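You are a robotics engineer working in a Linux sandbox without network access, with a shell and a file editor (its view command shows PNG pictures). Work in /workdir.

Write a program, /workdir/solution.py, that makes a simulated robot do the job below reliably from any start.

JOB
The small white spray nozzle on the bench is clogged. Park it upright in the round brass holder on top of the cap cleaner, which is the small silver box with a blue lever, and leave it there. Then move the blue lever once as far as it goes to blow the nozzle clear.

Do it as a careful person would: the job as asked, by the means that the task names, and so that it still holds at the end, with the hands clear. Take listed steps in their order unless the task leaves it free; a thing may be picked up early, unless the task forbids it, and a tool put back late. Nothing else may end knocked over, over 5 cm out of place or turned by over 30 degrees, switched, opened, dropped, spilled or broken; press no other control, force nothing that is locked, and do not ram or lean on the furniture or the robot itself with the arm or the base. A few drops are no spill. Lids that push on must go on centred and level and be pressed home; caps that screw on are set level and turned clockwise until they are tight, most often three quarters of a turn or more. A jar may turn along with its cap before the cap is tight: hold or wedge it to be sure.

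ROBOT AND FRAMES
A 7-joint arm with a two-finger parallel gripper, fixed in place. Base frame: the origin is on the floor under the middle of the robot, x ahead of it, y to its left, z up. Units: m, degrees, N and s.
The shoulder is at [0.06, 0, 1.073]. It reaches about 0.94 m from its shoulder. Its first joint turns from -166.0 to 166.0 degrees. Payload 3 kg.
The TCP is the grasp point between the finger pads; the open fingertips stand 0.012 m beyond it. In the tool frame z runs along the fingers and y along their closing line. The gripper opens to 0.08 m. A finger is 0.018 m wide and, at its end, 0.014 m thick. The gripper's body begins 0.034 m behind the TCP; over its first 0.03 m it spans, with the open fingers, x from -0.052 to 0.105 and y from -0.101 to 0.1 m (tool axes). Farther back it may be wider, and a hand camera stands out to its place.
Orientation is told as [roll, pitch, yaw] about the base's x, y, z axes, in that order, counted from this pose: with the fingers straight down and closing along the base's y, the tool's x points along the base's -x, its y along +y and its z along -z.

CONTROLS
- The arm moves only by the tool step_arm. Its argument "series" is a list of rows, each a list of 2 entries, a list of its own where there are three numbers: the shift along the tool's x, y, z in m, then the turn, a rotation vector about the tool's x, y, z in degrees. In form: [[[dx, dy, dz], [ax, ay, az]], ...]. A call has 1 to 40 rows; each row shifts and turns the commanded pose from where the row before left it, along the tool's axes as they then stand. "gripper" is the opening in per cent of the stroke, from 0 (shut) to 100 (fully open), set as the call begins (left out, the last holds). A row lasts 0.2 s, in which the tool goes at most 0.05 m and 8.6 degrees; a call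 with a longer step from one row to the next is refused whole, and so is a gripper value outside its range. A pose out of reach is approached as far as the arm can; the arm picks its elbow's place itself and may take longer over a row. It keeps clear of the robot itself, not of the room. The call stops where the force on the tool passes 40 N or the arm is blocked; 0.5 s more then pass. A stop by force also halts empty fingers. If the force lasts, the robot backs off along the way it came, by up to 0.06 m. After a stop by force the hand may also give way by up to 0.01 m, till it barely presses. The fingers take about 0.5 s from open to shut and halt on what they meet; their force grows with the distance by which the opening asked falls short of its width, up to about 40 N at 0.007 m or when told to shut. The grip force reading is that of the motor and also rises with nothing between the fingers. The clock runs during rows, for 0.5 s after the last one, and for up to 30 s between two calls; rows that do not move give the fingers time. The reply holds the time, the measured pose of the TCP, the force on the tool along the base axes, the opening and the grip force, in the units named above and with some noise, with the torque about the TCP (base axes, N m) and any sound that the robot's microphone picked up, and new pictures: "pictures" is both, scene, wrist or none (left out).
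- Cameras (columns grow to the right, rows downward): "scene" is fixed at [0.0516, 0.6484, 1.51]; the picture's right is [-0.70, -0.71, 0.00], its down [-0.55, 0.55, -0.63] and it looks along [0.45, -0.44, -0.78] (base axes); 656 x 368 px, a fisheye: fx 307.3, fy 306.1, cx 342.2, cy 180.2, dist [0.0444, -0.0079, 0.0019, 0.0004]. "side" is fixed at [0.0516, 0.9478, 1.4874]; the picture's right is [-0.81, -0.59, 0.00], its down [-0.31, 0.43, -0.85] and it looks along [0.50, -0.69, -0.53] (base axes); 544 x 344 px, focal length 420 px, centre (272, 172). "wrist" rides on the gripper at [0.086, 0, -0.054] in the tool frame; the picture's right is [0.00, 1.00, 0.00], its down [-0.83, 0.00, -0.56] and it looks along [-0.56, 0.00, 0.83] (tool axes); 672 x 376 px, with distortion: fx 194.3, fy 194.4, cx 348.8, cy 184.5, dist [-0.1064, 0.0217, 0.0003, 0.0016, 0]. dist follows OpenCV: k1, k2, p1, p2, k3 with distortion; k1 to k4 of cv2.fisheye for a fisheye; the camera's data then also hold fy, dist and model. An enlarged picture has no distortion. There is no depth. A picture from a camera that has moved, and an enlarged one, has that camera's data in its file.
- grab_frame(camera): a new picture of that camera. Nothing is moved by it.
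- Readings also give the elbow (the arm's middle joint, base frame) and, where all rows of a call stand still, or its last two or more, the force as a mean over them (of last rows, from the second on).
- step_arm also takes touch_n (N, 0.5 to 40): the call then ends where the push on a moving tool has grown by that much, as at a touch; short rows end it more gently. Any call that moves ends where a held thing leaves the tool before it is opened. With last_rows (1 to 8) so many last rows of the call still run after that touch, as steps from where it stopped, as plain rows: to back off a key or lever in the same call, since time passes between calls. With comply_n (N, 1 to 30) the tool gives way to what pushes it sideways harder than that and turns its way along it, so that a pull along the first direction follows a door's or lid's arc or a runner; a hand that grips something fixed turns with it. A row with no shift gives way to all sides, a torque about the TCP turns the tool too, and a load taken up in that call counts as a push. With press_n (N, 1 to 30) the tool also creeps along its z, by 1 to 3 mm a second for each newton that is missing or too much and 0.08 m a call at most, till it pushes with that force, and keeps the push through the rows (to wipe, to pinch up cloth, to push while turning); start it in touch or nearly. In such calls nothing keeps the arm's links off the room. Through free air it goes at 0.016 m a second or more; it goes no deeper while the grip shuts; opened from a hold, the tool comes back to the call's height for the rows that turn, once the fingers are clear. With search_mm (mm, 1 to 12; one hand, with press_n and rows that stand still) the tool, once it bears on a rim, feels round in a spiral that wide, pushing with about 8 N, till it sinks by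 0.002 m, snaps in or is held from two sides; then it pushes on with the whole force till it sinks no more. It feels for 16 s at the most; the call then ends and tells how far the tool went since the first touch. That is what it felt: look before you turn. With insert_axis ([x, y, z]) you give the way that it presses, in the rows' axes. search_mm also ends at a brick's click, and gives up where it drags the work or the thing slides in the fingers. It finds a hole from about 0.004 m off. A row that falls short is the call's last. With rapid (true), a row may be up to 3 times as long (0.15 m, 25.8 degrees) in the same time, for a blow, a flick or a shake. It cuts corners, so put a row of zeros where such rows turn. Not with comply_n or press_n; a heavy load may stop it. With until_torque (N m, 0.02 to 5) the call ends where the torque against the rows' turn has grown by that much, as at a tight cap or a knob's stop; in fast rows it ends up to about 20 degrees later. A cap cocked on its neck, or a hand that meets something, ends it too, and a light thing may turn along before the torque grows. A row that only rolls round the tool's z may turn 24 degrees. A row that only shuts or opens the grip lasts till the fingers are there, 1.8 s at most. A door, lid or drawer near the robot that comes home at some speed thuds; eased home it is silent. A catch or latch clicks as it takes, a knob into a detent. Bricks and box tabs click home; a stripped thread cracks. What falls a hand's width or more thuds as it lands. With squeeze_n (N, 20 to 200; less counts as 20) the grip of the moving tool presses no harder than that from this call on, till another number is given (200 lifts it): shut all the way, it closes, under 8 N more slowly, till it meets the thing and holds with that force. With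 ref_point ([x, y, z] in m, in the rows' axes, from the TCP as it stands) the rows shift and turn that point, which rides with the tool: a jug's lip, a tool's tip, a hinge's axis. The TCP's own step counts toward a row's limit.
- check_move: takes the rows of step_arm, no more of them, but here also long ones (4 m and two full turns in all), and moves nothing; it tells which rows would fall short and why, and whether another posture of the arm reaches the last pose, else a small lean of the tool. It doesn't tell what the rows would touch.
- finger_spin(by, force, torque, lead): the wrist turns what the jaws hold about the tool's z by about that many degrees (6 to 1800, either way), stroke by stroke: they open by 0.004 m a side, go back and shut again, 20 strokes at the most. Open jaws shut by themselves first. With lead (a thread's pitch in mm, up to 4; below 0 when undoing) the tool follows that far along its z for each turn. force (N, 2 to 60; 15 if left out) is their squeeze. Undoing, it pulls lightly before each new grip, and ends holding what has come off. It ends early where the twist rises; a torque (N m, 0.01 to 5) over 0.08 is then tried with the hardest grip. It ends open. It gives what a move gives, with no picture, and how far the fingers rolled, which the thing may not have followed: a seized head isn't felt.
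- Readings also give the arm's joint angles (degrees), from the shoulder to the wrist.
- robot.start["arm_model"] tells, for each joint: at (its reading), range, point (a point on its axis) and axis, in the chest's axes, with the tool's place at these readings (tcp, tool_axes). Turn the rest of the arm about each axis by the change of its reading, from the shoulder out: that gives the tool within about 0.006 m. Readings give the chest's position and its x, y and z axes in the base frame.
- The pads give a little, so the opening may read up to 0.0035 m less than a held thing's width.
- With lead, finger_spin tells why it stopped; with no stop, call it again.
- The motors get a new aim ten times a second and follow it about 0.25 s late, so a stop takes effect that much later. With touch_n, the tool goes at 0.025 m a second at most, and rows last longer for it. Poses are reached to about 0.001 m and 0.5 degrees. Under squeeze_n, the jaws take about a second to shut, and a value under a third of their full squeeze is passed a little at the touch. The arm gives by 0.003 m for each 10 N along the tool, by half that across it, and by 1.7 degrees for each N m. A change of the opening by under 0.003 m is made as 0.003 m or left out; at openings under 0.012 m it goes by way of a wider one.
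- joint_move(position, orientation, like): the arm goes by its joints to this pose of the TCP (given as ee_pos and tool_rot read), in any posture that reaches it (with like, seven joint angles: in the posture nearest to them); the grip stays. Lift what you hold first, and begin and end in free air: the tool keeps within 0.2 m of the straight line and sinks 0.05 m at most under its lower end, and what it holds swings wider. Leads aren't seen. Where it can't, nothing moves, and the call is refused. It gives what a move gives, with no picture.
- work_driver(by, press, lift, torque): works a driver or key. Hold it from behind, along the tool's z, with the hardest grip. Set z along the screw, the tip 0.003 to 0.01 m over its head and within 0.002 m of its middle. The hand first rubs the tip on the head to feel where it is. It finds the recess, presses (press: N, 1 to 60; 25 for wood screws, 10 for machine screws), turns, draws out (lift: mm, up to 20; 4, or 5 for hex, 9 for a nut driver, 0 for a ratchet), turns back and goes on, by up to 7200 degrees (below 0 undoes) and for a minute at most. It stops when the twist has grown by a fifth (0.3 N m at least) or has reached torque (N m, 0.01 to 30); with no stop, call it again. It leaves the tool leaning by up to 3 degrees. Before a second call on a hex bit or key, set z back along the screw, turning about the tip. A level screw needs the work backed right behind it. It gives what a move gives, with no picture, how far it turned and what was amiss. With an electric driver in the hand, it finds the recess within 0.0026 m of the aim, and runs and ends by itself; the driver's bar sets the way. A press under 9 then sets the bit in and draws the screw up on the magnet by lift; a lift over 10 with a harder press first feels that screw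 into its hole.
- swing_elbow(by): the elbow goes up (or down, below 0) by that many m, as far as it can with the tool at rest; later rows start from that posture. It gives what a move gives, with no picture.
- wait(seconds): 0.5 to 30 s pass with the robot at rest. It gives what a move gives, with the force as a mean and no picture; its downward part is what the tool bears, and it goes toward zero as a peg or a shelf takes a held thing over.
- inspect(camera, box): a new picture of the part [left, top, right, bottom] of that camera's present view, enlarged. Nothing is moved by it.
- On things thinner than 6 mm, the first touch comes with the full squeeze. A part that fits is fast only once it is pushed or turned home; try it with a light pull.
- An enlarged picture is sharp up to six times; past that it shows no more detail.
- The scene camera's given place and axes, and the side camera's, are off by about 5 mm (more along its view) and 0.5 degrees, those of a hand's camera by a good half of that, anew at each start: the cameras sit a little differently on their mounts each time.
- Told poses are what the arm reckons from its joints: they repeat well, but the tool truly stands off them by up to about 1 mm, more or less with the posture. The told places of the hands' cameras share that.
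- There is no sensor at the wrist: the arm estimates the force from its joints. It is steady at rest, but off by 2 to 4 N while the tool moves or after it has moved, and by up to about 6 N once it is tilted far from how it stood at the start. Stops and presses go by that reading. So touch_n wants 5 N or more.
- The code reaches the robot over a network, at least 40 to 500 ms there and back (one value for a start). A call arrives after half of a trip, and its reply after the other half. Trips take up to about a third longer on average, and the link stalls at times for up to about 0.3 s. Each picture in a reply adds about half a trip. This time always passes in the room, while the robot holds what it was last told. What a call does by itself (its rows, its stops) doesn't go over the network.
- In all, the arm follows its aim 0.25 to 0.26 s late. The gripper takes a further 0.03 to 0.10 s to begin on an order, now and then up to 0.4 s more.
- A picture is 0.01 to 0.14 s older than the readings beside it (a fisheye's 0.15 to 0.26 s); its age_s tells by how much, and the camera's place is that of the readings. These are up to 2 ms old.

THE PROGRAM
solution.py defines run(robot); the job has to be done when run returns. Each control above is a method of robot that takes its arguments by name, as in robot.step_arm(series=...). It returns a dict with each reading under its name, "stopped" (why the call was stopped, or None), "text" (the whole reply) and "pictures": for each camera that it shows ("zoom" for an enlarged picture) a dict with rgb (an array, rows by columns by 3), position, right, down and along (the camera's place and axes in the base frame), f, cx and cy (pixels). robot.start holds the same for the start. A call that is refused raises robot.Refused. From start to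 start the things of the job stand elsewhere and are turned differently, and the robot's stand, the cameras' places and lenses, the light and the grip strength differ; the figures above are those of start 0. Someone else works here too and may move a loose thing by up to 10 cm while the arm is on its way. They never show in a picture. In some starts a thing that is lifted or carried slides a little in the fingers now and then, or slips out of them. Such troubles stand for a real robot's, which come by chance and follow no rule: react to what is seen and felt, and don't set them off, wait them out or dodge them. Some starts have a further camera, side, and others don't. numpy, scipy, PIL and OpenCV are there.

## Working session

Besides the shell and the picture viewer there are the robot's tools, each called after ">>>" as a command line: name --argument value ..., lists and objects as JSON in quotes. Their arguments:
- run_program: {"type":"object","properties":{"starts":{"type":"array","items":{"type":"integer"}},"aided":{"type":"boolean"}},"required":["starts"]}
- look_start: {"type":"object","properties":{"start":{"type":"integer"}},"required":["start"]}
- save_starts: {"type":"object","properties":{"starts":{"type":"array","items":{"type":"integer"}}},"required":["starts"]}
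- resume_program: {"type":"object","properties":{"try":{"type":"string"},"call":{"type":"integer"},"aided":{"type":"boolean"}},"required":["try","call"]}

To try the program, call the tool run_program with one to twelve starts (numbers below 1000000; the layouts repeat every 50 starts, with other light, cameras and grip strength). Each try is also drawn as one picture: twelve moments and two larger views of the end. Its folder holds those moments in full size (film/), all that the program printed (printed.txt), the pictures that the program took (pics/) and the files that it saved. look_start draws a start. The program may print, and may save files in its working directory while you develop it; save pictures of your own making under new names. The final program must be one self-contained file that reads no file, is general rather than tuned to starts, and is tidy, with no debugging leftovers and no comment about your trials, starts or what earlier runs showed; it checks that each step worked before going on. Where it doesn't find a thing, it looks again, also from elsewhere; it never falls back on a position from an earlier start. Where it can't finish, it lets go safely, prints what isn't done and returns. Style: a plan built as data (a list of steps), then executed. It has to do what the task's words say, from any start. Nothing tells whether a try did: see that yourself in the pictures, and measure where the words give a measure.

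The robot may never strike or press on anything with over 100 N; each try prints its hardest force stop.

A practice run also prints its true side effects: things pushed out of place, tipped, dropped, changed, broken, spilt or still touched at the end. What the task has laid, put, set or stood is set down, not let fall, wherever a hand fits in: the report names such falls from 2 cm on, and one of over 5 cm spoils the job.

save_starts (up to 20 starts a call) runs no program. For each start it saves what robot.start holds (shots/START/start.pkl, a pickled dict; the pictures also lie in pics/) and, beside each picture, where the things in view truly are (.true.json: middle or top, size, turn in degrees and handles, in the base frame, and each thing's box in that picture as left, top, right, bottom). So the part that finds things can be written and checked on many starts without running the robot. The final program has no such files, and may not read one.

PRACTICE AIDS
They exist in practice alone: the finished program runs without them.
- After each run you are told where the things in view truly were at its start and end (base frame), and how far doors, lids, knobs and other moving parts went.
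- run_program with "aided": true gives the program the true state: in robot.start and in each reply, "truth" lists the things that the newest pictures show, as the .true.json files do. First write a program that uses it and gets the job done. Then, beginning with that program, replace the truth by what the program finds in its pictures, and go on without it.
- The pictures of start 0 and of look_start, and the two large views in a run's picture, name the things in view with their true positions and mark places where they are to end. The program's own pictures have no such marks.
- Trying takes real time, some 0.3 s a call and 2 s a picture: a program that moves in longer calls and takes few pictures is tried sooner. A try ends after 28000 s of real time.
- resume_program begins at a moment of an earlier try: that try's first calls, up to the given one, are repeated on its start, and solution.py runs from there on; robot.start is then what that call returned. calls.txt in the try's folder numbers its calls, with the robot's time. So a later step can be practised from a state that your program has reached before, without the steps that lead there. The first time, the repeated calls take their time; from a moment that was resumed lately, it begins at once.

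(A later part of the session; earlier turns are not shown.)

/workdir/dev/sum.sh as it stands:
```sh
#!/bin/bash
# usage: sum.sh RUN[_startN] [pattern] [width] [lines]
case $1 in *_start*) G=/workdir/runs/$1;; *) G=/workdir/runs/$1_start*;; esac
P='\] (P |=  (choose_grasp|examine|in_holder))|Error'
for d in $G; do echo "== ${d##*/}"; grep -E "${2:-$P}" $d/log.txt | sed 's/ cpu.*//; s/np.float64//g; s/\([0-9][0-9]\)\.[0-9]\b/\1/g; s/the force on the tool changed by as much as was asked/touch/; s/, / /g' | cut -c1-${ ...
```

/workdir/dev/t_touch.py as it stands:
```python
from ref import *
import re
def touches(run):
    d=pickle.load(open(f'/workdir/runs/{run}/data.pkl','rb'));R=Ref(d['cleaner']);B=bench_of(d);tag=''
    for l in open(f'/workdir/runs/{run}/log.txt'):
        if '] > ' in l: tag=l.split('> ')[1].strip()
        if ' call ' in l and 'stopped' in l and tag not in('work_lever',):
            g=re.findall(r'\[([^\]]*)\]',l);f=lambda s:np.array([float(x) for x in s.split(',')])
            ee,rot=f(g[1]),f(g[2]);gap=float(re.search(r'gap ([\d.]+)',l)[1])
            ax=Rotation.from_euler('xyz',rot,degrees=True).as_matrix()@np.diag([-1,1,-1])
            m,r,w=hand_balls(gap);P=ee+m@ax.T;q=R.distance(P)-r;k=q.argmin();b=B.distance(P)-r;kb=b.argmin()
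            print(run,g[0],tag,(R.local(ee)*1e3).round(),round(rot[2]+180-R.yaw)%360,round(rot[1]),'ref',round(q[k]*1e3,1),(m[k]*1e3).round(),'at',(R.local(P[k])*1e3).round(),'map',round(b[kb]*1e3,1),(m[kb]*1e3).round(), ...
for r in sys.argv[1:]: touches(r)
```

>>> run_program --starts '[600,601,602,603,604,605,607,612,618,619,621,626]'

```text
start 600: the program ran to its end; ended at 172 s after 87 calls; force stops 0; side effects: none; picture: runs/042_start600/film.png
truly, at the start (base frame, m): clogged nozzle middle [0.543, 0.424, 0.887], turned -87.0 degrees; cap cleaner spigot top [0.368, 0.608, 0.944], turned -135.0 degrees; cap cleaner air lever middle [0.412, 0.573, 0.977], turned to -0.0 degrees (shut 0.0, open 35.0); clogged caps dish middle [0.526, 0.252, 0.888], turned -45.0 degrees; compressor switch middle [0.747, 0.351, 1.059], turned to -0.0 degrees (shut 0.0, open 50.0); compressor drain valve middle [0.731, 0.307, 0.949], turned to 0.0 degrees (shut 0.0, open 90.0)
truly, at the end (base frame, m): clogged nozzle middle [0.367, 0.608, 0.951], turned -91.0 degrees; cap cleaner spigot top [0.368, 0.608, 0.944], turned -135.0 degrees; cap cleaner air lever middle [0.412, 0.573, 0.977], turned to -0.0 degrees (shut 0.0, open 35.0); ink bottle cap middle [0.099, 0.651, 1.021], turned -45.0 degrees; ink bottle middle [0.099, 0.651, 0.947], turned -45.0 degrees; ink bottle cap middle [0.042, 0.707, 1.021], turned -45.0 degrees; ink mixer cup middle [0.226, 0.806, 0.975], slid to -0.0 (shut 0.0, open 0.005); ink bottle middle [0.042, 0.707, 0.947], turned -45.0 degrees; ink mixer switch middle [0.142, 0.765, 0.906], turned to -0.0 degrees (shut 0.0, open 50.0)
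truly, parts that move: cap cleaner air lever turns from 0 (shut) to 35 (open) degrees: -0 at the start, -0 to 35 on the way, -0 at the end; compressor switch turns from 0 (shut) to 50 (open) degrees: -0 at the start, -0 to -0 on the way, -0 at the end; compressor drain valve turns from 0 (shut) to 90 (open) degrees: 0 at the start, 0 to 0 on the way, 0 at the end; ink mixer cup slides from 0 (shut) to 5 (open) mm: -0 at the start, -0 to -0 on the way, -0 at the end; ink mixer switch turns from 0 (shut) to 50 (open) degrees: -0 at the start, -0 to -0 on the way, -0 at the end; black tint pump slides from 0 (shut) to 13 (open) mm: -0 at the start, -0 to -0 on the way, -0 at the end; blue tint pump slides from 0 (shut) to 13 (open) mm: -0 at the start, -0 to -0 on the way, -0 at the end; right aerosol bench drawer slides from 0 (shut) to 360 (open) mm: 0 at the start, 0 to 0 on the way, 0 at the end
171.7 0 s been moved once to its stop.

start 601: the program ran to its end; ended at 300 s after 133 calls; force stops 0; side effects: none; picture: runs/042_start601/film.png
truly, at the start (base frame, m): clogged nozzle middle [0.387, 0.507, 0.887], turned -107.0 degrees; cap cleaner spigot top [0.297, 0.537, 0.944], turned -135.0 degrees; cap cleaner air lever middle [0.341, 0.503, 0.977], turned to -0.0 degrees (shut 0.0, open 35.0); clogged caps dish middle [0.394, 0.243, 0.888], turned -45.0 degrees; compressor switch middle [0.676, 0.28, 1.059], turned to -0.0 degrees (shut 0.0, open 50.0); compressor drain valve middle [0.66, 0.236, 0.949], turned to 0.0 degrees (shut 0.0, open 90.0)
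truly, at the end (base frame, m): clogged nozzle middle [0.296, 0.538, 0.951], turned -117.0 degrees; cap cleaner spigot top [0.297, 0.537, 0.944], turned -135.0 degrees; cap cleaner air lever middle [0.341, 0.503, 0.977], turned to -0.0 degrees (shut 0.0, open 35.0); ink bottle cap middle [0.028, 0.58, 1.021], turned -45.0 degrees; ink bottle middle [0.028, 0.58, 0.947], turned -45.0 degrees; ink bottle cap middle [-0.028, 0.636, 1.021], turned -45.0 degrees; ink mixer cup middle [0.156, 0.735, 0.975], slid to -0.0 (shut 0.0, open 0.005); ink bottle middle [-0.028, 0.636, 0.947], turned -45.0 degrees; ink mixer switch middle [0.072, 0.694, 0.906], turned to -0.0 degrees (shut 0.0, open 50.0); clogged caps dish middle [0.394, 0.243, 0.888], turned -45.0 degrees
truly, parts that move: cap cleaner air lever turns from 0 (shut) to 35 (open) degrees: -0 at the start, -0 to 35 on the way, -0 at the end; compressor switch turns from 0 (shut) to 50 (open) degrees: -0 at the start, -0 to -0 on the way, -0 at the end; compressor drain valve turns from 0 (shut) to 90 (open) degrees: 0 at the start, 0 to 0 on the way, 0 at the end; ink mixer cup slides from 0 (shut) to 5 (open) mm: -0 at the start, -0 to -0 on the way, -0 at the end; ink mixer switch turns from 0 (shut) to 50 (open) degrees: -0 at the start, -0 to -0 on the way, -0 at the end; black tint pump slides from 0 (shut) to 13 (open) mm: -0 at the start, -0 to -0 on the way, -0 at the end; blue tint pump slides from 0 (shut) to 13 (open) mm: -0 at the start, -0 to -0 on the way, -0 at the end; right aerosol bench drawer slides from 0 (shut) to 360 (open) mm: 0 at the start, 0 to 0 on the way, 0 at the end
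300.3 0 s been moved once to its stop.

start 602: the program ran to its end; ended at 174 s after 88 calls; force stops 0; side effects: none; picture: runs/042_start602/film.png
truly, at the start (base frame, m): clogged nozzle middle [0.213, 0.491, 0.887], turned 136.0 degrees; cap cleaner spigot top [0.368, 0.537, 0.944], turned -135.0 degrees; cap cleaner air lever middle [0.412, 0.503, 0.977], turned to -0.0 degrees (shut 0.0, open 35.0); clogged caps dish middle [0.377, 0.264, 0.888], turned -45.0 degrees; compressor switch middle [0.747, 0.28, 1.059], turned to -0.0 degrees (shut 0.0, open 50.0); compressor drain valve middle [0.731, 0.236, 0.949], turned to 0.0 degrees (shut 0.0, open 90.0)
truly, at the end (base frame, m): clogged nozzle middle [0.367, 0.537, 0.951], turned -82.0 degrees; cap cleaner spigot top [0.368, 0.537, 0.944], turned -135.0 degrees; cap cleaner air lever middle [0.412, 0.503, 0.977], turned to -0.0 degrees (shut 0.0, open 35.0); ink bottle cap middle [0.099, 0.58, 1.021], turned -45.0 degrees; ink bottle middle [0.099, 0.58, 0.947], turned -45.0 degrees; ink bottle cap middle [0.042, 0.636, 1.021], turned -45.0 degrees; clogged caps dish middle [0.377, 0.264, 0.888], turned -45.0 degrees; ink mixer cup middle [0.226, 0.735, 0.975], slid to -0.0 (shut 0.0, open 0.005); ink bottle middle [0.042, 0.636, 0.947], turned -45.0 degrees; ink mixer switch middle [0.142, 0.694, 0.906], turned to -0.0 degrees (shut 0.0, open 50.0)
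truly, parts that move: cap cleaner air lever turns from 0 (shut) to 35 (open) degrees: -0 at the start, -0 to 35 on the way, -0 at the end; compressor switch turns from 0 (shut) to 50 (open) degrees: -0 at the start, -0 to -0 on the way, -0 at the end; compressor drain valve turns from 0 (shut) to 90 (open) degrees: 0 at the start, 0 to 0 on the way, 0 at the end; ink mixer cup slides from 0 (shut) to 5 (open) mm: -0 at the start, -0 to -0 on the way, -0 at the end; ink mixer switch turns from 0 (shut) to 50 (open) degrees: -0 at the start, -0 to -0 on the way, -0 at the end; black tint pump slides from 0 (shut) to 13 (open) mm: -0 at the start, -0 to -0 on the way, -0 at the end; right aerosol bench drawer slides from 0 (shut) to 360 (open) mm: 0 at the start, 0 to 0 on the way, 0 at the end
173.5 0 s been moved once to its stop.

start 603: the program ran to its end; ended at 183 s after 84 calls; force stops 0; side effects: none; picture: runs/042_start603/film.png
truly, at the start (base frame, m): clogged nozzle middle [0.329, 0.329, 0.887], turned -107.0 degrees; cap cleaner spigot top [0.332, 0.502, 0.944], turned -135.0 degrees; cap cleaner air lever middle [0.377, 0.467, 0.977], turned to -0.0 degrees (shut 0.0, open 35.0); ink bottle cap middle [0.064, 0.544, 1.021], turned -45.0 degrees; ink bottle cap middle [0.007, 0.601, 1.021], turned -45.0 degrees; ink bottle middle [0.064, 0.544, 0.947], turned -45.0 degrees; ink bottle middle [0.007, 0.601, 0.947], turned -45.0 degrees; stirring stick middle [-0.138, 0.739, 0.988], turned -45.0 degrees; stirring stick middle [-0.103, 0.774, 0.988], turned -45.0 degrees; ink mixer switch middle [0.107, 0.659, 0.906], turned to -0.0 degrees (shut 0.0, open 50.0); ink mixer cup middle [0.191, 0.7, 0.975], slid to -0.0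 (shut 0.0, open 0.005); black tint pump middle [0.092, 0.905, 1.224], slid to -0.0 (shut 0.0, open 0.013)
truly, at the end (base frame, m): clogged nozzle middle [0.332, 0.502, 0.951], turned -107.0 degrees; cap cleaner spigot top [0.332, 0.502, 0.944], turned -135.0 degrees; cap cleaner air lever middle [0.377, 0.467, 0.977], turned to -0.0 degrees (shut 0.0, open 35.0); ink bottle cap middle [0.064, 0.544, 1.021], turned -45.0 degrees; ink bottle middle [0.064, 0.544, 0.947], turned -45.0 degrees; ink bottle cap middle [0.007, 0.601, 1.021], turned -45.0 degrees; ink mixer cup middle [0.191, 0.7, 0.975], slid to -0.0 (shut 0.0, open 0.005); ink bottle middle [0.007, 0.601, 0.947], turned -45.0 degrees; ink mixer switch middle [0.107, 0.659, 0.906], turned to -0.0 degrees (shut 0.0, open 50.0); clogged caps dish middle [0.439, 0.197, 0.888], turned -45.0 degrees
truly, parts that move: cap cleaner air lever turns from 0 (shut) to 35 (open) degrees: -0 at the start, -0 to 35 on the way, -0 at the end; ink mixer switch turns from 0 (shut) to 50 (open) degrees: -0 at the start, -0 to -0 on the way, -0 at the end; ink mixer cup slides from 0 (shut) to 5 (open) mm: -0 at the start, -0 to -0 on the way, -0 at the end; black tint pump slides from 0 (shut) to 13 (open) mm: -0 at the start, -0 to -0 on the way, -0 at the end; compressor switch turns from 0 (shut) to 50 (open) degrees: -0 at the start, -0 to -0 on the way, -0 at the end; compressor drain valve turns from 0 (shut) to 90 (open) degrees: 0 at the start, 0 to 0 on the way, 0 at the end; blue tint pump slides from 0 (shut) to 13 (open) mm: -0 at the start, -0 to -0 on the way, -0 at the end; yellow tint pump slides from 0 (shut) to 13 (open) mm: -0 at the start, -0 to -0 on the way, -0 at the end
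182.8 0 s been moved once to its stop.

start 604: the program ran to its end; ended at 224 s after 104 calls; force stops 0; side effects: none; picture: runs/042_start604/film.png
truly, at the start (base frame, m): clogged nozzle middle [0.167, 0.622, 0.887], turned 4.0 degrees; cap cleaner spigot top [0.297, 0.537, 0.944], turned -135.0 degrees; cap cleaner air lever middle [0.341, 0.503, 0.977], turned to -0.0 degrees (shut 0.0, open 35.0); ink bottle cap middle [0.028, 0.58, 1.021], turned -45.0 degrees; ink bottle cap middle [-0.028, 0.636, 1.021], turned -45.0 degrees; ink bottle middle [0.028, 0.58, 0.947], turned -45.0 degrees
truly, at the end (base frame, m): clogged nozzle middle [0.296, 0.538, 0.951], turned -142.0 degrees; cap cleaner spigot top [0.297, 0.537, 0.944], turned -135.0 degrees; cap cleaner air lever middle [0.341, 0.503, 0.977], turned to -0.0 degrees (shut 0.0, open 35.0); ink bottle cap middle [0.028, 0.58, 1.021], turned -45.0 degrees; ink bottle middle [0.028, 0.58, 0.947], turned -45.0 degrees; ink bottle cap middle [-0.028, 0.636, 1.021], turned -45.0 degrees; clogged caps dish middle [0.363, 0.321, 0.888], turned -45.0 degrees; ink mixer cup middle [0.155, 0.735, 0.975], slid to -0.0 (shut 0.0, open 0.005); ink bottle middle [-0.028, 0.636, 0.947], turned -45.0 degrees; ink mixer switch middle [0.072, 0.694, 0.906], turned to -0.0 degrees (shut 0.0, open 50.0)
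truly, parts that move: cap cleaner air lever turns from 0 (shut) to 35 (open) degrees: -0 at the start, -0 to 35 on the way, -0 at the end; ink mixer cup slides from 0 (shut) to 5 (open) mm: -0 at the start, -0 to -0 on the way, -0 at the end; ink mixer switch turns from 0 (shut) to 50 (open) degrees: -0 at the start, -0 to -0 on the way, -0 at the end; compressor switch turns from 0 (shut) to 50 (open) degrees: -0 at the start, -0 to -0 on the way, -0 at the end; compressor drain valve turns from 0 (shut) to 90 (open) degrees: 0 at the start, 0 to 0 on the way, 0 at the end; black tint pump slides from 0 (shut) to 13 (open) mm: -0 at the start, -0 to -0 on the way, -0 at the end; right aerosol bench drawer slides from 0 (shut) to 360 (open) mm: 0 at the start, 0 to 0 on the way, 0 at the end
224.1 0 s been moved once to its stop.

start 605: the program ran to its end; ended at 266 s after 131 calls; force stops 0; side effects: none; picture: runs/042_start605/film.png
truly, at the start (base frame, m): clogged nozzle middle [0.242, 0.624, 0.887], turned 160.0 degrees; cap cleaner spigot top [0.33, 0.59, 0.944], turned -90.0 degrees; cap cleaner air lever middle [0.386, 0.597, 0.977], turned to -0.0 degrees (shut 0.0, open 35.0); ink bottle cap middle [0.11, 0.43, 1.021], turned 0.0 degrees; ink bottle middle [0.11, 0.43, 0.947], turned 0.0 degrees; ink bottle cap middle [0.03, 0.43, 1.021], turned 0.0 degrees; ink bottle middle [0.03, 0.43, 0.947], turned 0.0 degrees
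truly, at the end (base frame, m): clogged nozzle middle [0.33, 0.59, 0.951], turned 120.0 degrees; cap cleaner spigot top [0.33, 0.59, 0.944], turned -90.0 degrees; cap cleaner air lever middle [0.386, 0.597, 0.977], turned to -0.0 degrees (shut 0.0, open 35.0); ink bottle cap middle [0.11, 0.43, 1.021], turned 0.0 degrees; ink bottle middle [0.11, 0.43, 0.947], turned 0.0 degrees; ink bottle cap middle [0.03, 0.43, 1.021], turned 0.0 degrees; ink mixer cup middle [0.09, 0.63, 0.975], slid to -0.0 (shut 0.0, open 0.005); ink bottle middle [0.03, 0.43, 0.947], turned 0.0 degrees; ink mixer switch middle [0.06, 0.541, 0.906], turned to -0.0 degrees (shut 0.0, open 50.0); clogged caps dish middle [0.635, 0.45, 0.888], turned 0.0 degrees
truly, parts that move: cap cleaner air lever turns from 0 (shut) to 35 (open) degrees: -0 at the start, -0 to 35 on the way, -0 at the end; ink mixer cup slides from 0 (shut) to 5 (open) mm: -0 at the start, -0 to -0 on the way, -0 at the end; ink mixer switch turns from 0 (shut) to 50 (open) degrees: -0 at the start, -0 to -0 on the way, -0 at the end; compressor switch turns from 0 (shut) to 50 (open) degrees: -0 at the start, -0 to -0 on the way, -0 at the end; compressor drain valve turns from 0 (shut) to 90 (open) degrees: 0 at the start, 0 to 0 on the way, 0 at the end; black tint pump slides from 0 (shut) to 13 (open) mm: -0 at the start, -0 to -0 on the way, -0 at the end; blue tint pump slides from 0 (shut) to 13 (open) mm: -0 at the start, -0 to -0 on the way, -0 at the end; yellow tint pump slides from 0 (shut) to 13 (open) mm: -0 at the start, -0 to -0 on the way, -0 at the end
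265.5 0 s been moved once to its stop.

start 607: the program ran to its end; ended at 292 s after 130 calls; force stops 0; side effects: none; picture: runs/042_start607/film.png
truly, at the start (base frame, m): clogged nozzle middle [0.013, 0.672, 0.887], turned -28.0 degrees; cap cleaner spigot top [0.368, 0.537, 0.944], turned -135.0 degrees; cap cleaner air lever middle [0.412, 0.503, 0.977], turned to -0.0 degrees (shut 0.0, open 35.0); ink bottle cap middle [0.099, 0.58, 1.021], turned -45.0 degrees; ink bottle cap middle [0.042, 0.636, 1.021], turned -45.0 degrees; ink bottle middle [0.099, 0.58, 0.947], turned -45.0 degrees; ink bottle middle [0.042, 0.636, 0.947], turned -45.0 degrees; clogged caps dish middle [0.349, 0.358, 0.888], turned -45.0 degrees; ink mixer switch middle [0.142, 0.694, 0.906], turned to -0.0 degrees (shut 0.0, open 50.0); ink mixer cup middle [0.226, 0.735, 0.975], slid to -0.0 (shut 0.0, open 0.005)
truly, at the end (base frame, m): clogged nozzle middle [0.368, 0.537, 0.951], turned -18.0 degrees; cap cleaner spigot top [0.368, 0.537, 0.944], turned -135.0 degrees; cap cleaner air lever middle [0.412, 0.503, 0.977], turned to -0.0 degrees (shut 0.0, open 35.0); ink bottle cap middle [0.099, 0.58, 1.021], turned -45.0 degrees; clogged caps dish middle [0.349, 0.358, 0.888], turned -45.0 degrees; ink bottle middle [0.099, 0.58, 0.947], turned -45.0 degrees; ink bottle cap middle [0.042, 0.636, 1.021], turned -45.0 degrees; ink mixer cup middle [0.226, 0.735, 0.975], slid to -0.0 (shut 0.0, open 0.005); ink bottle middle [0.042, 0.636, 0.947], turned -45.0 degrees; ink mixer switch middle [0.142, 0.694, 0.906], turned to -0.0 degrees (shut 0.0, open 50.0)
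truly, parts that move: cap cleaner air lever turns from 0 (shut) to 35 (open) degrees: -0 at the start, -0 to 35 on the way, -0 at the end; ink mixer switch turns from 0 (shut) to 50 (open) degrees: -0 at the start, -0 to -0 on the way, -0 at the end; ink mixer cup slides from 0 (shut) to 5 (open) mm: -0 at the start, -0 to -0 on the way, -0 at the end; compressor switch turns from 0 (shut) to 50 (open) degrees: -0 at the start, -0 to -0 on the way, -0 at the end; compressor drain valve turns from 0 (shut) to 90 (open) degrees: 0 at the start, 0 to 0 on the way, 0 at the end; black tint pump slides from 0 (shut) to 13 (open) mm: -0 at the start, -0 to -0 on the way, -0 at the end; blue tint pump slides from 0 (shut) to 13 (open) mm: -0 at the start, -0 to -0 on the way, -0 at the end; yellow tint pump slides from 0 (shut) to 13 (open) mm: -0 at the start, -0 to -0 on the way, -0 at the end
291.8 0 s been moved once to its stop.

start 612: the program ran to its end; ended at 172 s after 90 calls; force stops 0; side effects: none; picture: runs/042_start612/film.png
truly, at the start (base frame, m): clogged nozzle middle [0.255, 0.485, 0.887], turned 77.0 degrees; cap cleaner spigot top [0.403, 0.573, 0.944], turned -135.0 degrees; cap cleaner air lever middle [0.448, 0.538, 0.977], turned to -0.0 degrees (shut 0.0, open 35.0); compressor switch middle [0.782, 0.316, 1.059], turned to -0.0 degrees (shut 0.0, open 50.0); clogged caps dish middle [0.481, 0.297, 0.888], turned -45.0 degrees; compressor drain valve middle [0.766, 0.271, 0.949], turned to 0.0 degrees (shut 0.0, open 90.0)
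truly, at the end (base frame, m): clogged nozzle middle [0.402, 0.573, 0.951], turned 77.0 degrees; cap cleaner spigot top [0.403, 0.573, 0.944], turned -135.0 degrees; cap cleaner air lever middle [0.448, 0.538, 0.977], turned to -0.0 degrees (shut 0.0, open 35.0); ink bottle cap middle [0.134, 0.615, 1.021], turned -45.0 degrees; ink bottle middle [0.134, 0.615, 0.947], turned -45.0 degrees; ink bottle cap middle [0.078, 0.672, 1.021], turned -45.0 degrees; ink mixer cup middle [0.262, 0.771, 0.975], slid to -0.0 (shut 0.0, open 0.005); ink bottle middle [0.078, 0.672, 0.947], turned -45.0 degrees; clogged caps dish middle [0.481, 0.297, 0.888], turned -45.0 degrees; ink mixer switch middle [0.178, 0.729, 0.906], turned to -0.0 degrees (shut 0.0, open 50.0)
truly, parts that move: cap cleaner air lever turns from 0 (shut) to 35 (open) degrees: -0 at the start, -0 to 35 on the way, -0 at the end; compressor switch turns from 0 (shut) to 50 (open) degrees: -0 at the start, -0 to -0 on the way, -0 at the end; compressor drain valve turns from 0 (shut) to 90 (open) degrees: 0 at the start, 0 to 0 on the way, 0 at the end; ink mixer cup slides from 0 (shut) to 5 (open) mm: -0 at the start, -0 to -0 on the way, -0 at the end; ink mixer switch turns from 0 (shut) to 50 (open) degrees: -0 at the start, -0 to -0 on the way, -0 at the end; black tint pump slides from 0 (shut) to 13 (open) mm: -0 at the start, -0 to -0 on the way, -0 at the end; right aerosol bench drawer slides from 0 (shut) to 360 (open) mm: 0 at the start, 0 to 0 on the way, 0 at the end
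172.0 0 s been moved once to its stop.

start 618: the program ran to its end; ended at 321 s after 149 calls; force stops 0; side effects: none; picture: runs/042_start618/film.png
truly, at the start (base frame, m): clogged nozzle middle [0.192, 0.668, 0.887], turned 55.0 degrees; cap cleaner spigot top [0.403, 0.573, 0.944], turned -135.0 degrees; cap cleaner air lever middle [0.448, 0.538, 0.977], turned to -0.0 degrees (shut 0.0, open 35.0); compressor switch middle [0.782, 0.316, 1.059], turned to -0.0 degrees (shut 0.0, open 50.0); compressor drain valve middle [0.766, 0.271, 0.949], turned to 0.0 degrees (shut 0.0, open 90.0); clogged caps dish middle [0.424, 0.31, 0.888], turned -45.0 degrees
truly, at the end (base frame, m): clogged nozzle middle [0.403, 0.572, 0.951], turned 43.0 degrees; cap cleaner spigot top [0.403, 0.573, 0.944], turned -135.0 degrees; cap cleaner air lever middle [0.448, 0.538, 0.977], turned to -0.0 degrees (shut 0.0, open 35.0); ink bottle cap middle [0.134, 0.615, 1.021], turned -45.0 degrees; ink bottle middle [0.134, 0.615, 0.947], turned -45.0 degrees; ink bottle cap middle [0.078, 0.672, 1.021], turned -45.0 degrees; clogged caps dish middle [0.424, 0.31, 0.888], turned -45.0 degrees; ink mixer cup middle [0.262, 0.771, 0.975], slid to -0.0 (shut 0.0, open 0.005); ink bottle middle [0.078, 0.672, 0.947], turned -45.0 degrees; ink mixer switch middle [0.178, 0.729, 0.906], turned to -0.0 degrees (shut 0.0, open 50.0)
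truly, parts that move: cap cleaner air lever turns from 0 (shut) to 35 (open) degrees: -0 at the start, -0 to 35 on the way, -0 at the end; compressor switch turns from 0 (shut) to 50 (open) degrees: -0 at the start, -0 to -0 on the way, -0 at the end; compressor drain valve turns from 0 (shut) to 90 (open) degrees: 0 at the start, 0 to 0 on the way, 0 at the end; ink mixer cup slides from 0 (shut) to 5 (open) mm: -0 at the start, -0 to -0 on the way, -0 at the end; ink mixer switch turns from 0 (shut) to 50 (open) degrees: -0 at the start, -0 to -0 on the way, -0 at the end; black tint pump slides from 0 (shut) to 13 (open) mm: -0 at the start, -0 to -0 on the way, -0 at the end; blue tint pump slides from 0 (shut) to 13 (open) mm: -0 at the start, -0 to -0 on the way, -0 at the end; right aerosol bench drawer slides from 0 (shut) to 360 (open) mm: 0 at the start, 0 to 0 on the way, 0 at the end
320.5 1 s been moved once to its stop.

start 619: the program ran to its end; ended at 164 s after 86 calls; force stops 0; side effects: none; picture: runs/042_start619/film.png
truly, at the start (base frame, m): clogged nozzle middle [0.469, 0.286, 0.887], turned -99.0 degrees; cap cleaner spigot top [0.403, 0.502, 0.944], turned -135.0 degrees; cap cleaner air lever middle [0.447, 0.467, 0.977], turned to -0.0 degrees (shut 0.0, open 35.0); compressor switch middle [0.782, 0.245, 1.059], turned to -0.0 degrees (shut 0.0, open 50.0); clogged caps dish middle [0.544, 0.163, 0.888], turned -45.0 degrees
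truly, at the end (base frame, m): clogged nozzle middle [0.402, 0.503, 0.951], turned -99.0 degrees; cap cleaner spigot top [0.403, 0.502, 0.944], turned -135.0 degrees; cap cleaner air lever middle [0.447, 0.467, 0.977], turned to -0.0 degrees (shut 0.0, open 35.0); ink bottle cap middle [0.134, 0.544, 1.021], turned -45.0 degrees; ink bottle middle [0.134, 0.544, 0.947], turned -45.0 degrees; ink bottle cap middle [0.078, 0.601, 1.021], turned -45.0 degrees; ink mixer cup middle [0.261, 0.7, 0.975], slid to -0.0 (shut 0.0, open 0.005); ink bottle middle [0.078, 0.601, 0.947], turned -45.0 degrees; ink mixer switch middle [0.178, 0.659, 0.906], turned to -0.0 degrees (shut 0.0, open 50.0)
truly, parts that move: cap cleaner air lever turns from 0 (shut) to 35 (open) degrees: -0 at the start, -0 to 35 on the way, -0 at the end; compressor switch turns from 0 (shut) to 50 (open) degrees: -0 at the start, -0 to -0 on the way, -0 at the end; ink mixer cup slides from 0 (shut) to 5 (open) mm: -0 at the start, -0 to -0 on the way, -0 at the end; ink mixer switch turns from 0 (shut) to 50 (open) degrees: -0 at the start, -0 to -0 on the way, -0 at the end; compressor drain valve turns from 0 (shut) to 90 (open) degrees: 0 at the start, 0 to 0 on the way, 0 at the end; yellow tint pump slides from 0 (shut) to 13 (open) mm: -0 at the start, -0 to -0 on the way, -0 at the end; right aerosol bench drawer slides from 0 (shut) to 360 (open) mm: 0 at the start, 0 to 0 on the way, 0 at the end
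163.9 0 s been moved once to its stop.

start 621: the program ran to its end; ended at 184 s after 86 calls; force stops 0; side effects: none; picture: runs/042_start621/film.png
truly, at the start (base frame, m): clogged nozzle middle [0.508, 0.083, 0.887], turned 105.0 degrees; cap cleaner spigot top [0.59, 0.07, 0.944], turned -180.0 degrees; cap cleaner air lever middle [0.597, 0.014, 0.977], turned to -0.0 degrees (shut 0.0, open 35.0); ink bottle cap middle [0.43, 0.37, 1.021], turned -90.0 degrees; ink bottle cap middle [0.43, 0.29, 1.021], turned -90.0 degrees; ink bottle middle [0.43, 0.37, 0.947], turned -90.0 degrees; ink bottle middle [0.43, 0.29, 0.947], turned -90.0 degrees; stirring stick middle [0.425, 0.57, 0.988], turned -90.0 degrees; stirring stick middle [0.475, 0.57, 0.988], turned -90.0 degrees; ink mixer cup middle [0.63, 0.31, 0.975], slid to -0.0 (shut 0.0, open 0.005); ink mixer switch middle [0.541, 0.34, 0.906], turned to -0.0 degrees (shut 0.0, open 50.0)
truly, at the end (base frame, m): clogged nozzle middle [0.589, 0.071, 0.951], turned 86.0 degrees; cap cleaner spigot top [0.59, 0.07, 0.944], turned -180.0 degrees; cap cleaner air lever middle [0.597, 0.014, 0.977], turned to -0.0 degrees (shut 0.0, open 35.0); ink bottle cap middle [0.43, 0.29, 1.021], turned -90.0 degrees; ink bottle middle [0.43, 0.29, 0.947], turned -90.0 degrees; ink bottle cap middle [0.43, 0.37, 1.021], turned -90.0 degrees; ink mixer cup middle [0.63, 0.31, 0.975], slid to -0.0 (shut 0.0, open 0.005); ink bottle middle [0.43, 0.37, 0.947], turned -90.0 degrees; clogged caps dish middle [0.45, -0.188, 0.888], turned -90.0 degrees; ink mixer switch middle [0.541, 0.34, 0.906], turned to -0.0 degrees (shut 0.0, open 50.0)
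truly, parts that move: cap cleaner air lever turns from 0 (shut) to 35 (open) degrees: -0 at the start, -0 to 35 on the way, -0 at the end; ink mixer cup slides from 0 (shut) to 5 (open) mm: -0 at the start, -0 to -0 on the way, -0 at the end; ink mixer switch turns from 0 (shut) to 50 (open) degrees: -0 at the start, -0 to -0 on the way, -0 at the end; black tint pump slides from 0 (shut) to 13 (open) mm: -0 at the start, -0 to -0 on the way, -0 at the end; blue tint pump slides from 0 (shut) to 13 (open) mm: -0 at the start, -0 to -0 on the way, -0 at the end; compressor switch turns from 0 (shut) to 50 (open) degrees: -0 at the start, -0 to -0 on the way, -0 at the end; compressor drain valve turns from 0 (shut) to 90 (open) degrees: 0 at the start, 0 to 0 on the way, 0 at the end; yellow tint pump slides from 0 (shut) to 13 (open) mm: -0 at the start, -0 to -0 on the way, -0 at the end
183.8 0 s been moved once to its stop.

start 626: the program ran to its end; ended at 187 s after 88 calls; force stops 0; side effects: none; picture: runs/042_start626/film.png
truly, at the start (base frame, m): clogged nozzle middle [0.506, 0.294, 0.887], turned 92.0 degrees; cap cleaner spigot top [0.64, 0.12, 0.944], turned -180.0 degrees; cap cleaner air lever middle [0.647, 0.064, 0.977], turned to -0.0 degrees (shut 0.0, open 35.0); ink bottle cap middle [0.48, 0.42, 1.021], turned -90.0 degrees; ink bottle cap middle [0.48, 0.34, 1.021], turned -90.0 degrees; ink bottle middle [0.48, 0.42, 0.947], turned -90.0 degrees; ink bottle middle [0.48, 0.34, 0.947], turned -90.0 degrees; stirring stick middle [0.475, 0.62, 0.988], turned -90.0 degrees; stirring stick middle [0.525, 0.62, 0.988], turned -90.0 degrees; ink mixer switch middle [0.591, 0.39, 0.906], turned to -0.0 degrees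 (shut 0.0, open 50.0); ink mixer cup middle [0.68, 0.36, 0.975], slid to -0.0 (shut 0.0, open 0.005)
truly, at the end (base frame, m): clogged nozzle middle [0.639, 0.121, 0.951], turned -115.0 degrees; cap cleaner spigot top [0.64, 0.12, 0.944], turned -180.0 degrees; cap cleaner air lever middle [0.647, 0.064, 0.977], turned to -0.0 degrees (shut 0.0, open 35.0); ink bottle cap middle [0.48, 0.34, 1.021], turned -90.0 degrees; ink bottle middle [0.48, 0.34, 0.947], turned -90.0 degrees; ink bottle cap middle [0.48, 0.42, 1.021], turned -90.0 degrees; ink mixer cup middle [0.68, 0.36, 0.975], slid to -0.0 (shut 0.0, open 0.005); clogged caps dish middle [0.5, -0.117, 0.888], turned -90.0 degrees; ink bottle middle [0.48, 0.42, 0.947], turned -90.0 degrees; ink mixer switch middle [0.591, 0.39, 0.906], turned to -0.0 degrees (shut 0.0, open 50.0)
truly, parts that move: cap cleaner air lever turns from 0 (shut) to 35 (open) degrees: -0 at the start, -0 to 35 on the way, -0 at the end; ink mixer switch turns from 0 (shut) to 50 (open) degrees: -0 at the start, -0 to -0 on the way, -0 at the end; ink mixer cup slides from 0 (shut) to 5 (open) mm: -0 at the start, -0 to -0 on the way, -0 at the end; compressor switch turns from 0 (shut) to 50 (open) degrees: -0 at the start, -0 to -0 on the way, -0 at the end; right aerosol bench drawer slides from 0 (shut) to 360 (open) mm: 0 at the start, 0 to 0 on the way, 0 at the end; compressor drain valve turns from 0 (shut) to 90 (open) degrees: 0 at the start, 0 to 0 on the way, 0 at the end; black tint pump slides from 0 (shut) to 13 (open) mm: -0 at the start, -0 to -0 on the way, -0 at the end; blue tint pump slides from 0 (shut) to 13 (open) mm: -0 at the start, -0 to -0 on the way, -0 at the end
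186.9 0 s been moved once to its stop.
```

```bash
cd /workdir; R=$(ls runs | tail -1 | cut -c1-3); dev/sum.sh $R '\] P  (Could|Not)|plan_drag|Error' 150
```

```text
== 042_start600
== 042_start601
== 042_start602
== 042_start603
== 042_start604
== 042_start605
== 042_start607
[ 127] > plan_drag
[ 127] =  plan_drag False
== 042_start612
== 042_start618
[ 108] > plan_drag
[ 108] =  plan_drag False
[ 138] P  Could not stand the nozzle where it can be taken: the hand met something on its way down.
[ 166] > plan_drag
[ 166] =  plan_drag False
== 042_start619
== 042_start621
== 042_start626
```

```bash
cd /workdir/dev; python3 t_touch.py 042_start618 042_start607 | grep -v lower_and; cd ..; dev/sum.sh 042_start618; dev/sum.sh 042_start607 | head -5
```

```text
042_start618  136.0 check_place [-191.  -96.   25.] 71 -20 ref 9.6 [  7. -91. -46.] at [-270.  -44.   66.] map 0.6 [  0. -80. -86.] F -0.9, 1.0, -2.1
042_start618  192.3 check_place [-202.  -78.   21.] 290 9 ref 1.2 [ 82.  10. -68.] at [-187. -147.  101.] map -6.3 [-41.  -7. -77.] F -0.5, 1.0, -0.6
== 042_start618
[  78] =  examine ([-214 -82 11] ([-215 -83 6.5] [-0.0 -0.0 1.0]))
[  78] =  choose_grasp (([-189 -76 18] 285 -10) 1 'gap' 80 'room' 3.2 1.57)
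[ 108] =  choose_grasp (([-190 -95 18] 70 -20) 1 'gap' 80 'room' -3.7 5.03)
[ 138] P  Could not stand the nozzle where it can be taken: the hand met something on its way down.
[ 166] =  examine ([-215 -83 6.5] ([-215 -82 6.8] [0.0 0.0 1.0]))
[ 166] =  choose_grasp (([-202 -78 18] 290 10) 1 'gap' 54 'room' -6.9 6.75)
[ 222] =  examine ([-10 -149 6.9] ([-10 -149 6.7] [0.0 0.0 1.0]))
[ 222] =  choose_grasp (([-10 -149 19] 50 35) 0 'gap' 26 'room' 28 0.02)
[ 257] =  in_holder ([0.4 -0.1 72] '')
[ 314] =  in_holder ([0.4 -0.1 72] '')
[ 320] P  The nozzle stands in the holder and the lever has been moved once to its stop.
== 042_start607
[  89] =  examine ([-347 -158 11] ([-345 -155 8.2] [0.0 -0.0 1.0]))
[  89] =  choose_grasp (([-359 -179 19] 335 10) 1 'gap' 80 'room' 1.0 2.36)
[ 127] =  choose_grasp (([-355 -130 19] 15 10) 1 'gap' 80 'room' 1.4 2.13)
[ 189] =  examine ([-47 -148 7.4] ([-47 -148 7.5] [-0.0 0.0 1.0]))
```

```bash
cd /workdir && cat dev/build.sh && ls dev && wc -l solution.py dev/parts/*
```

```text
#!/bin/bash
cd /workdir/dev/parts
if [ "$1" = final ]; then cat [0-8]*.py > /workdir/solution.py; else cat [0-9]*.py > /workdir/solution.py; fi
python3 -c "import ast;ast.parse(open('/workdir/solution.py').read())" && wc -l /workdir/solution.py
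base.py
build.sh
cal.pkl
dish_test.py
ed.py
f.sh
final_031.py
final_041.py
kin.py
lib.py
m1.py
meas.py
mont.py
old_collect.py
parts
parts_022
parts_030
parts_031
parts_032
parts_041
parts_pre_mix
parts_v1
ref.py
runs
sum.sh
t_47.py
t_c.py
t_cal.py
t_cal2.py
t_cl.py
t_corner.py
t_corner2.py
t_corner3.py
t_d.py
t_dim.py
t_dish.py
t_dof.py
t_ex.py
t_ex2.py
t_f.py
t_f2.py
t_g.py
t_g2.py
t_h.py
t_h2.py
t_k.py
t_low.py
t_m.py
t_n.py
t_o.py
t_p.py
t_pole.py
t_ref.py
t_s.py
t_s2.py
t_sign.py
t_sw.py
t_sw2.py
t_t.py
t_touch.py
t_w.py
t_ws.py
tab2.py
  1739 solution.py
    11 dev/parts/00_head.py
   203 dev/parts/10_core.py
    31 dev/parts/20_calib.py
   109 dev/parts/30_cleaner.py
   246 dev/parts/40_map.py
   154 dev/parts/50_nozzle.py
   309 dev/parts/60_arm.py
   523 dev/parts/70_job.py
    48 dev/parts/80_plan.py
   105 dev/parts/90_dev.py
  3478 total
```

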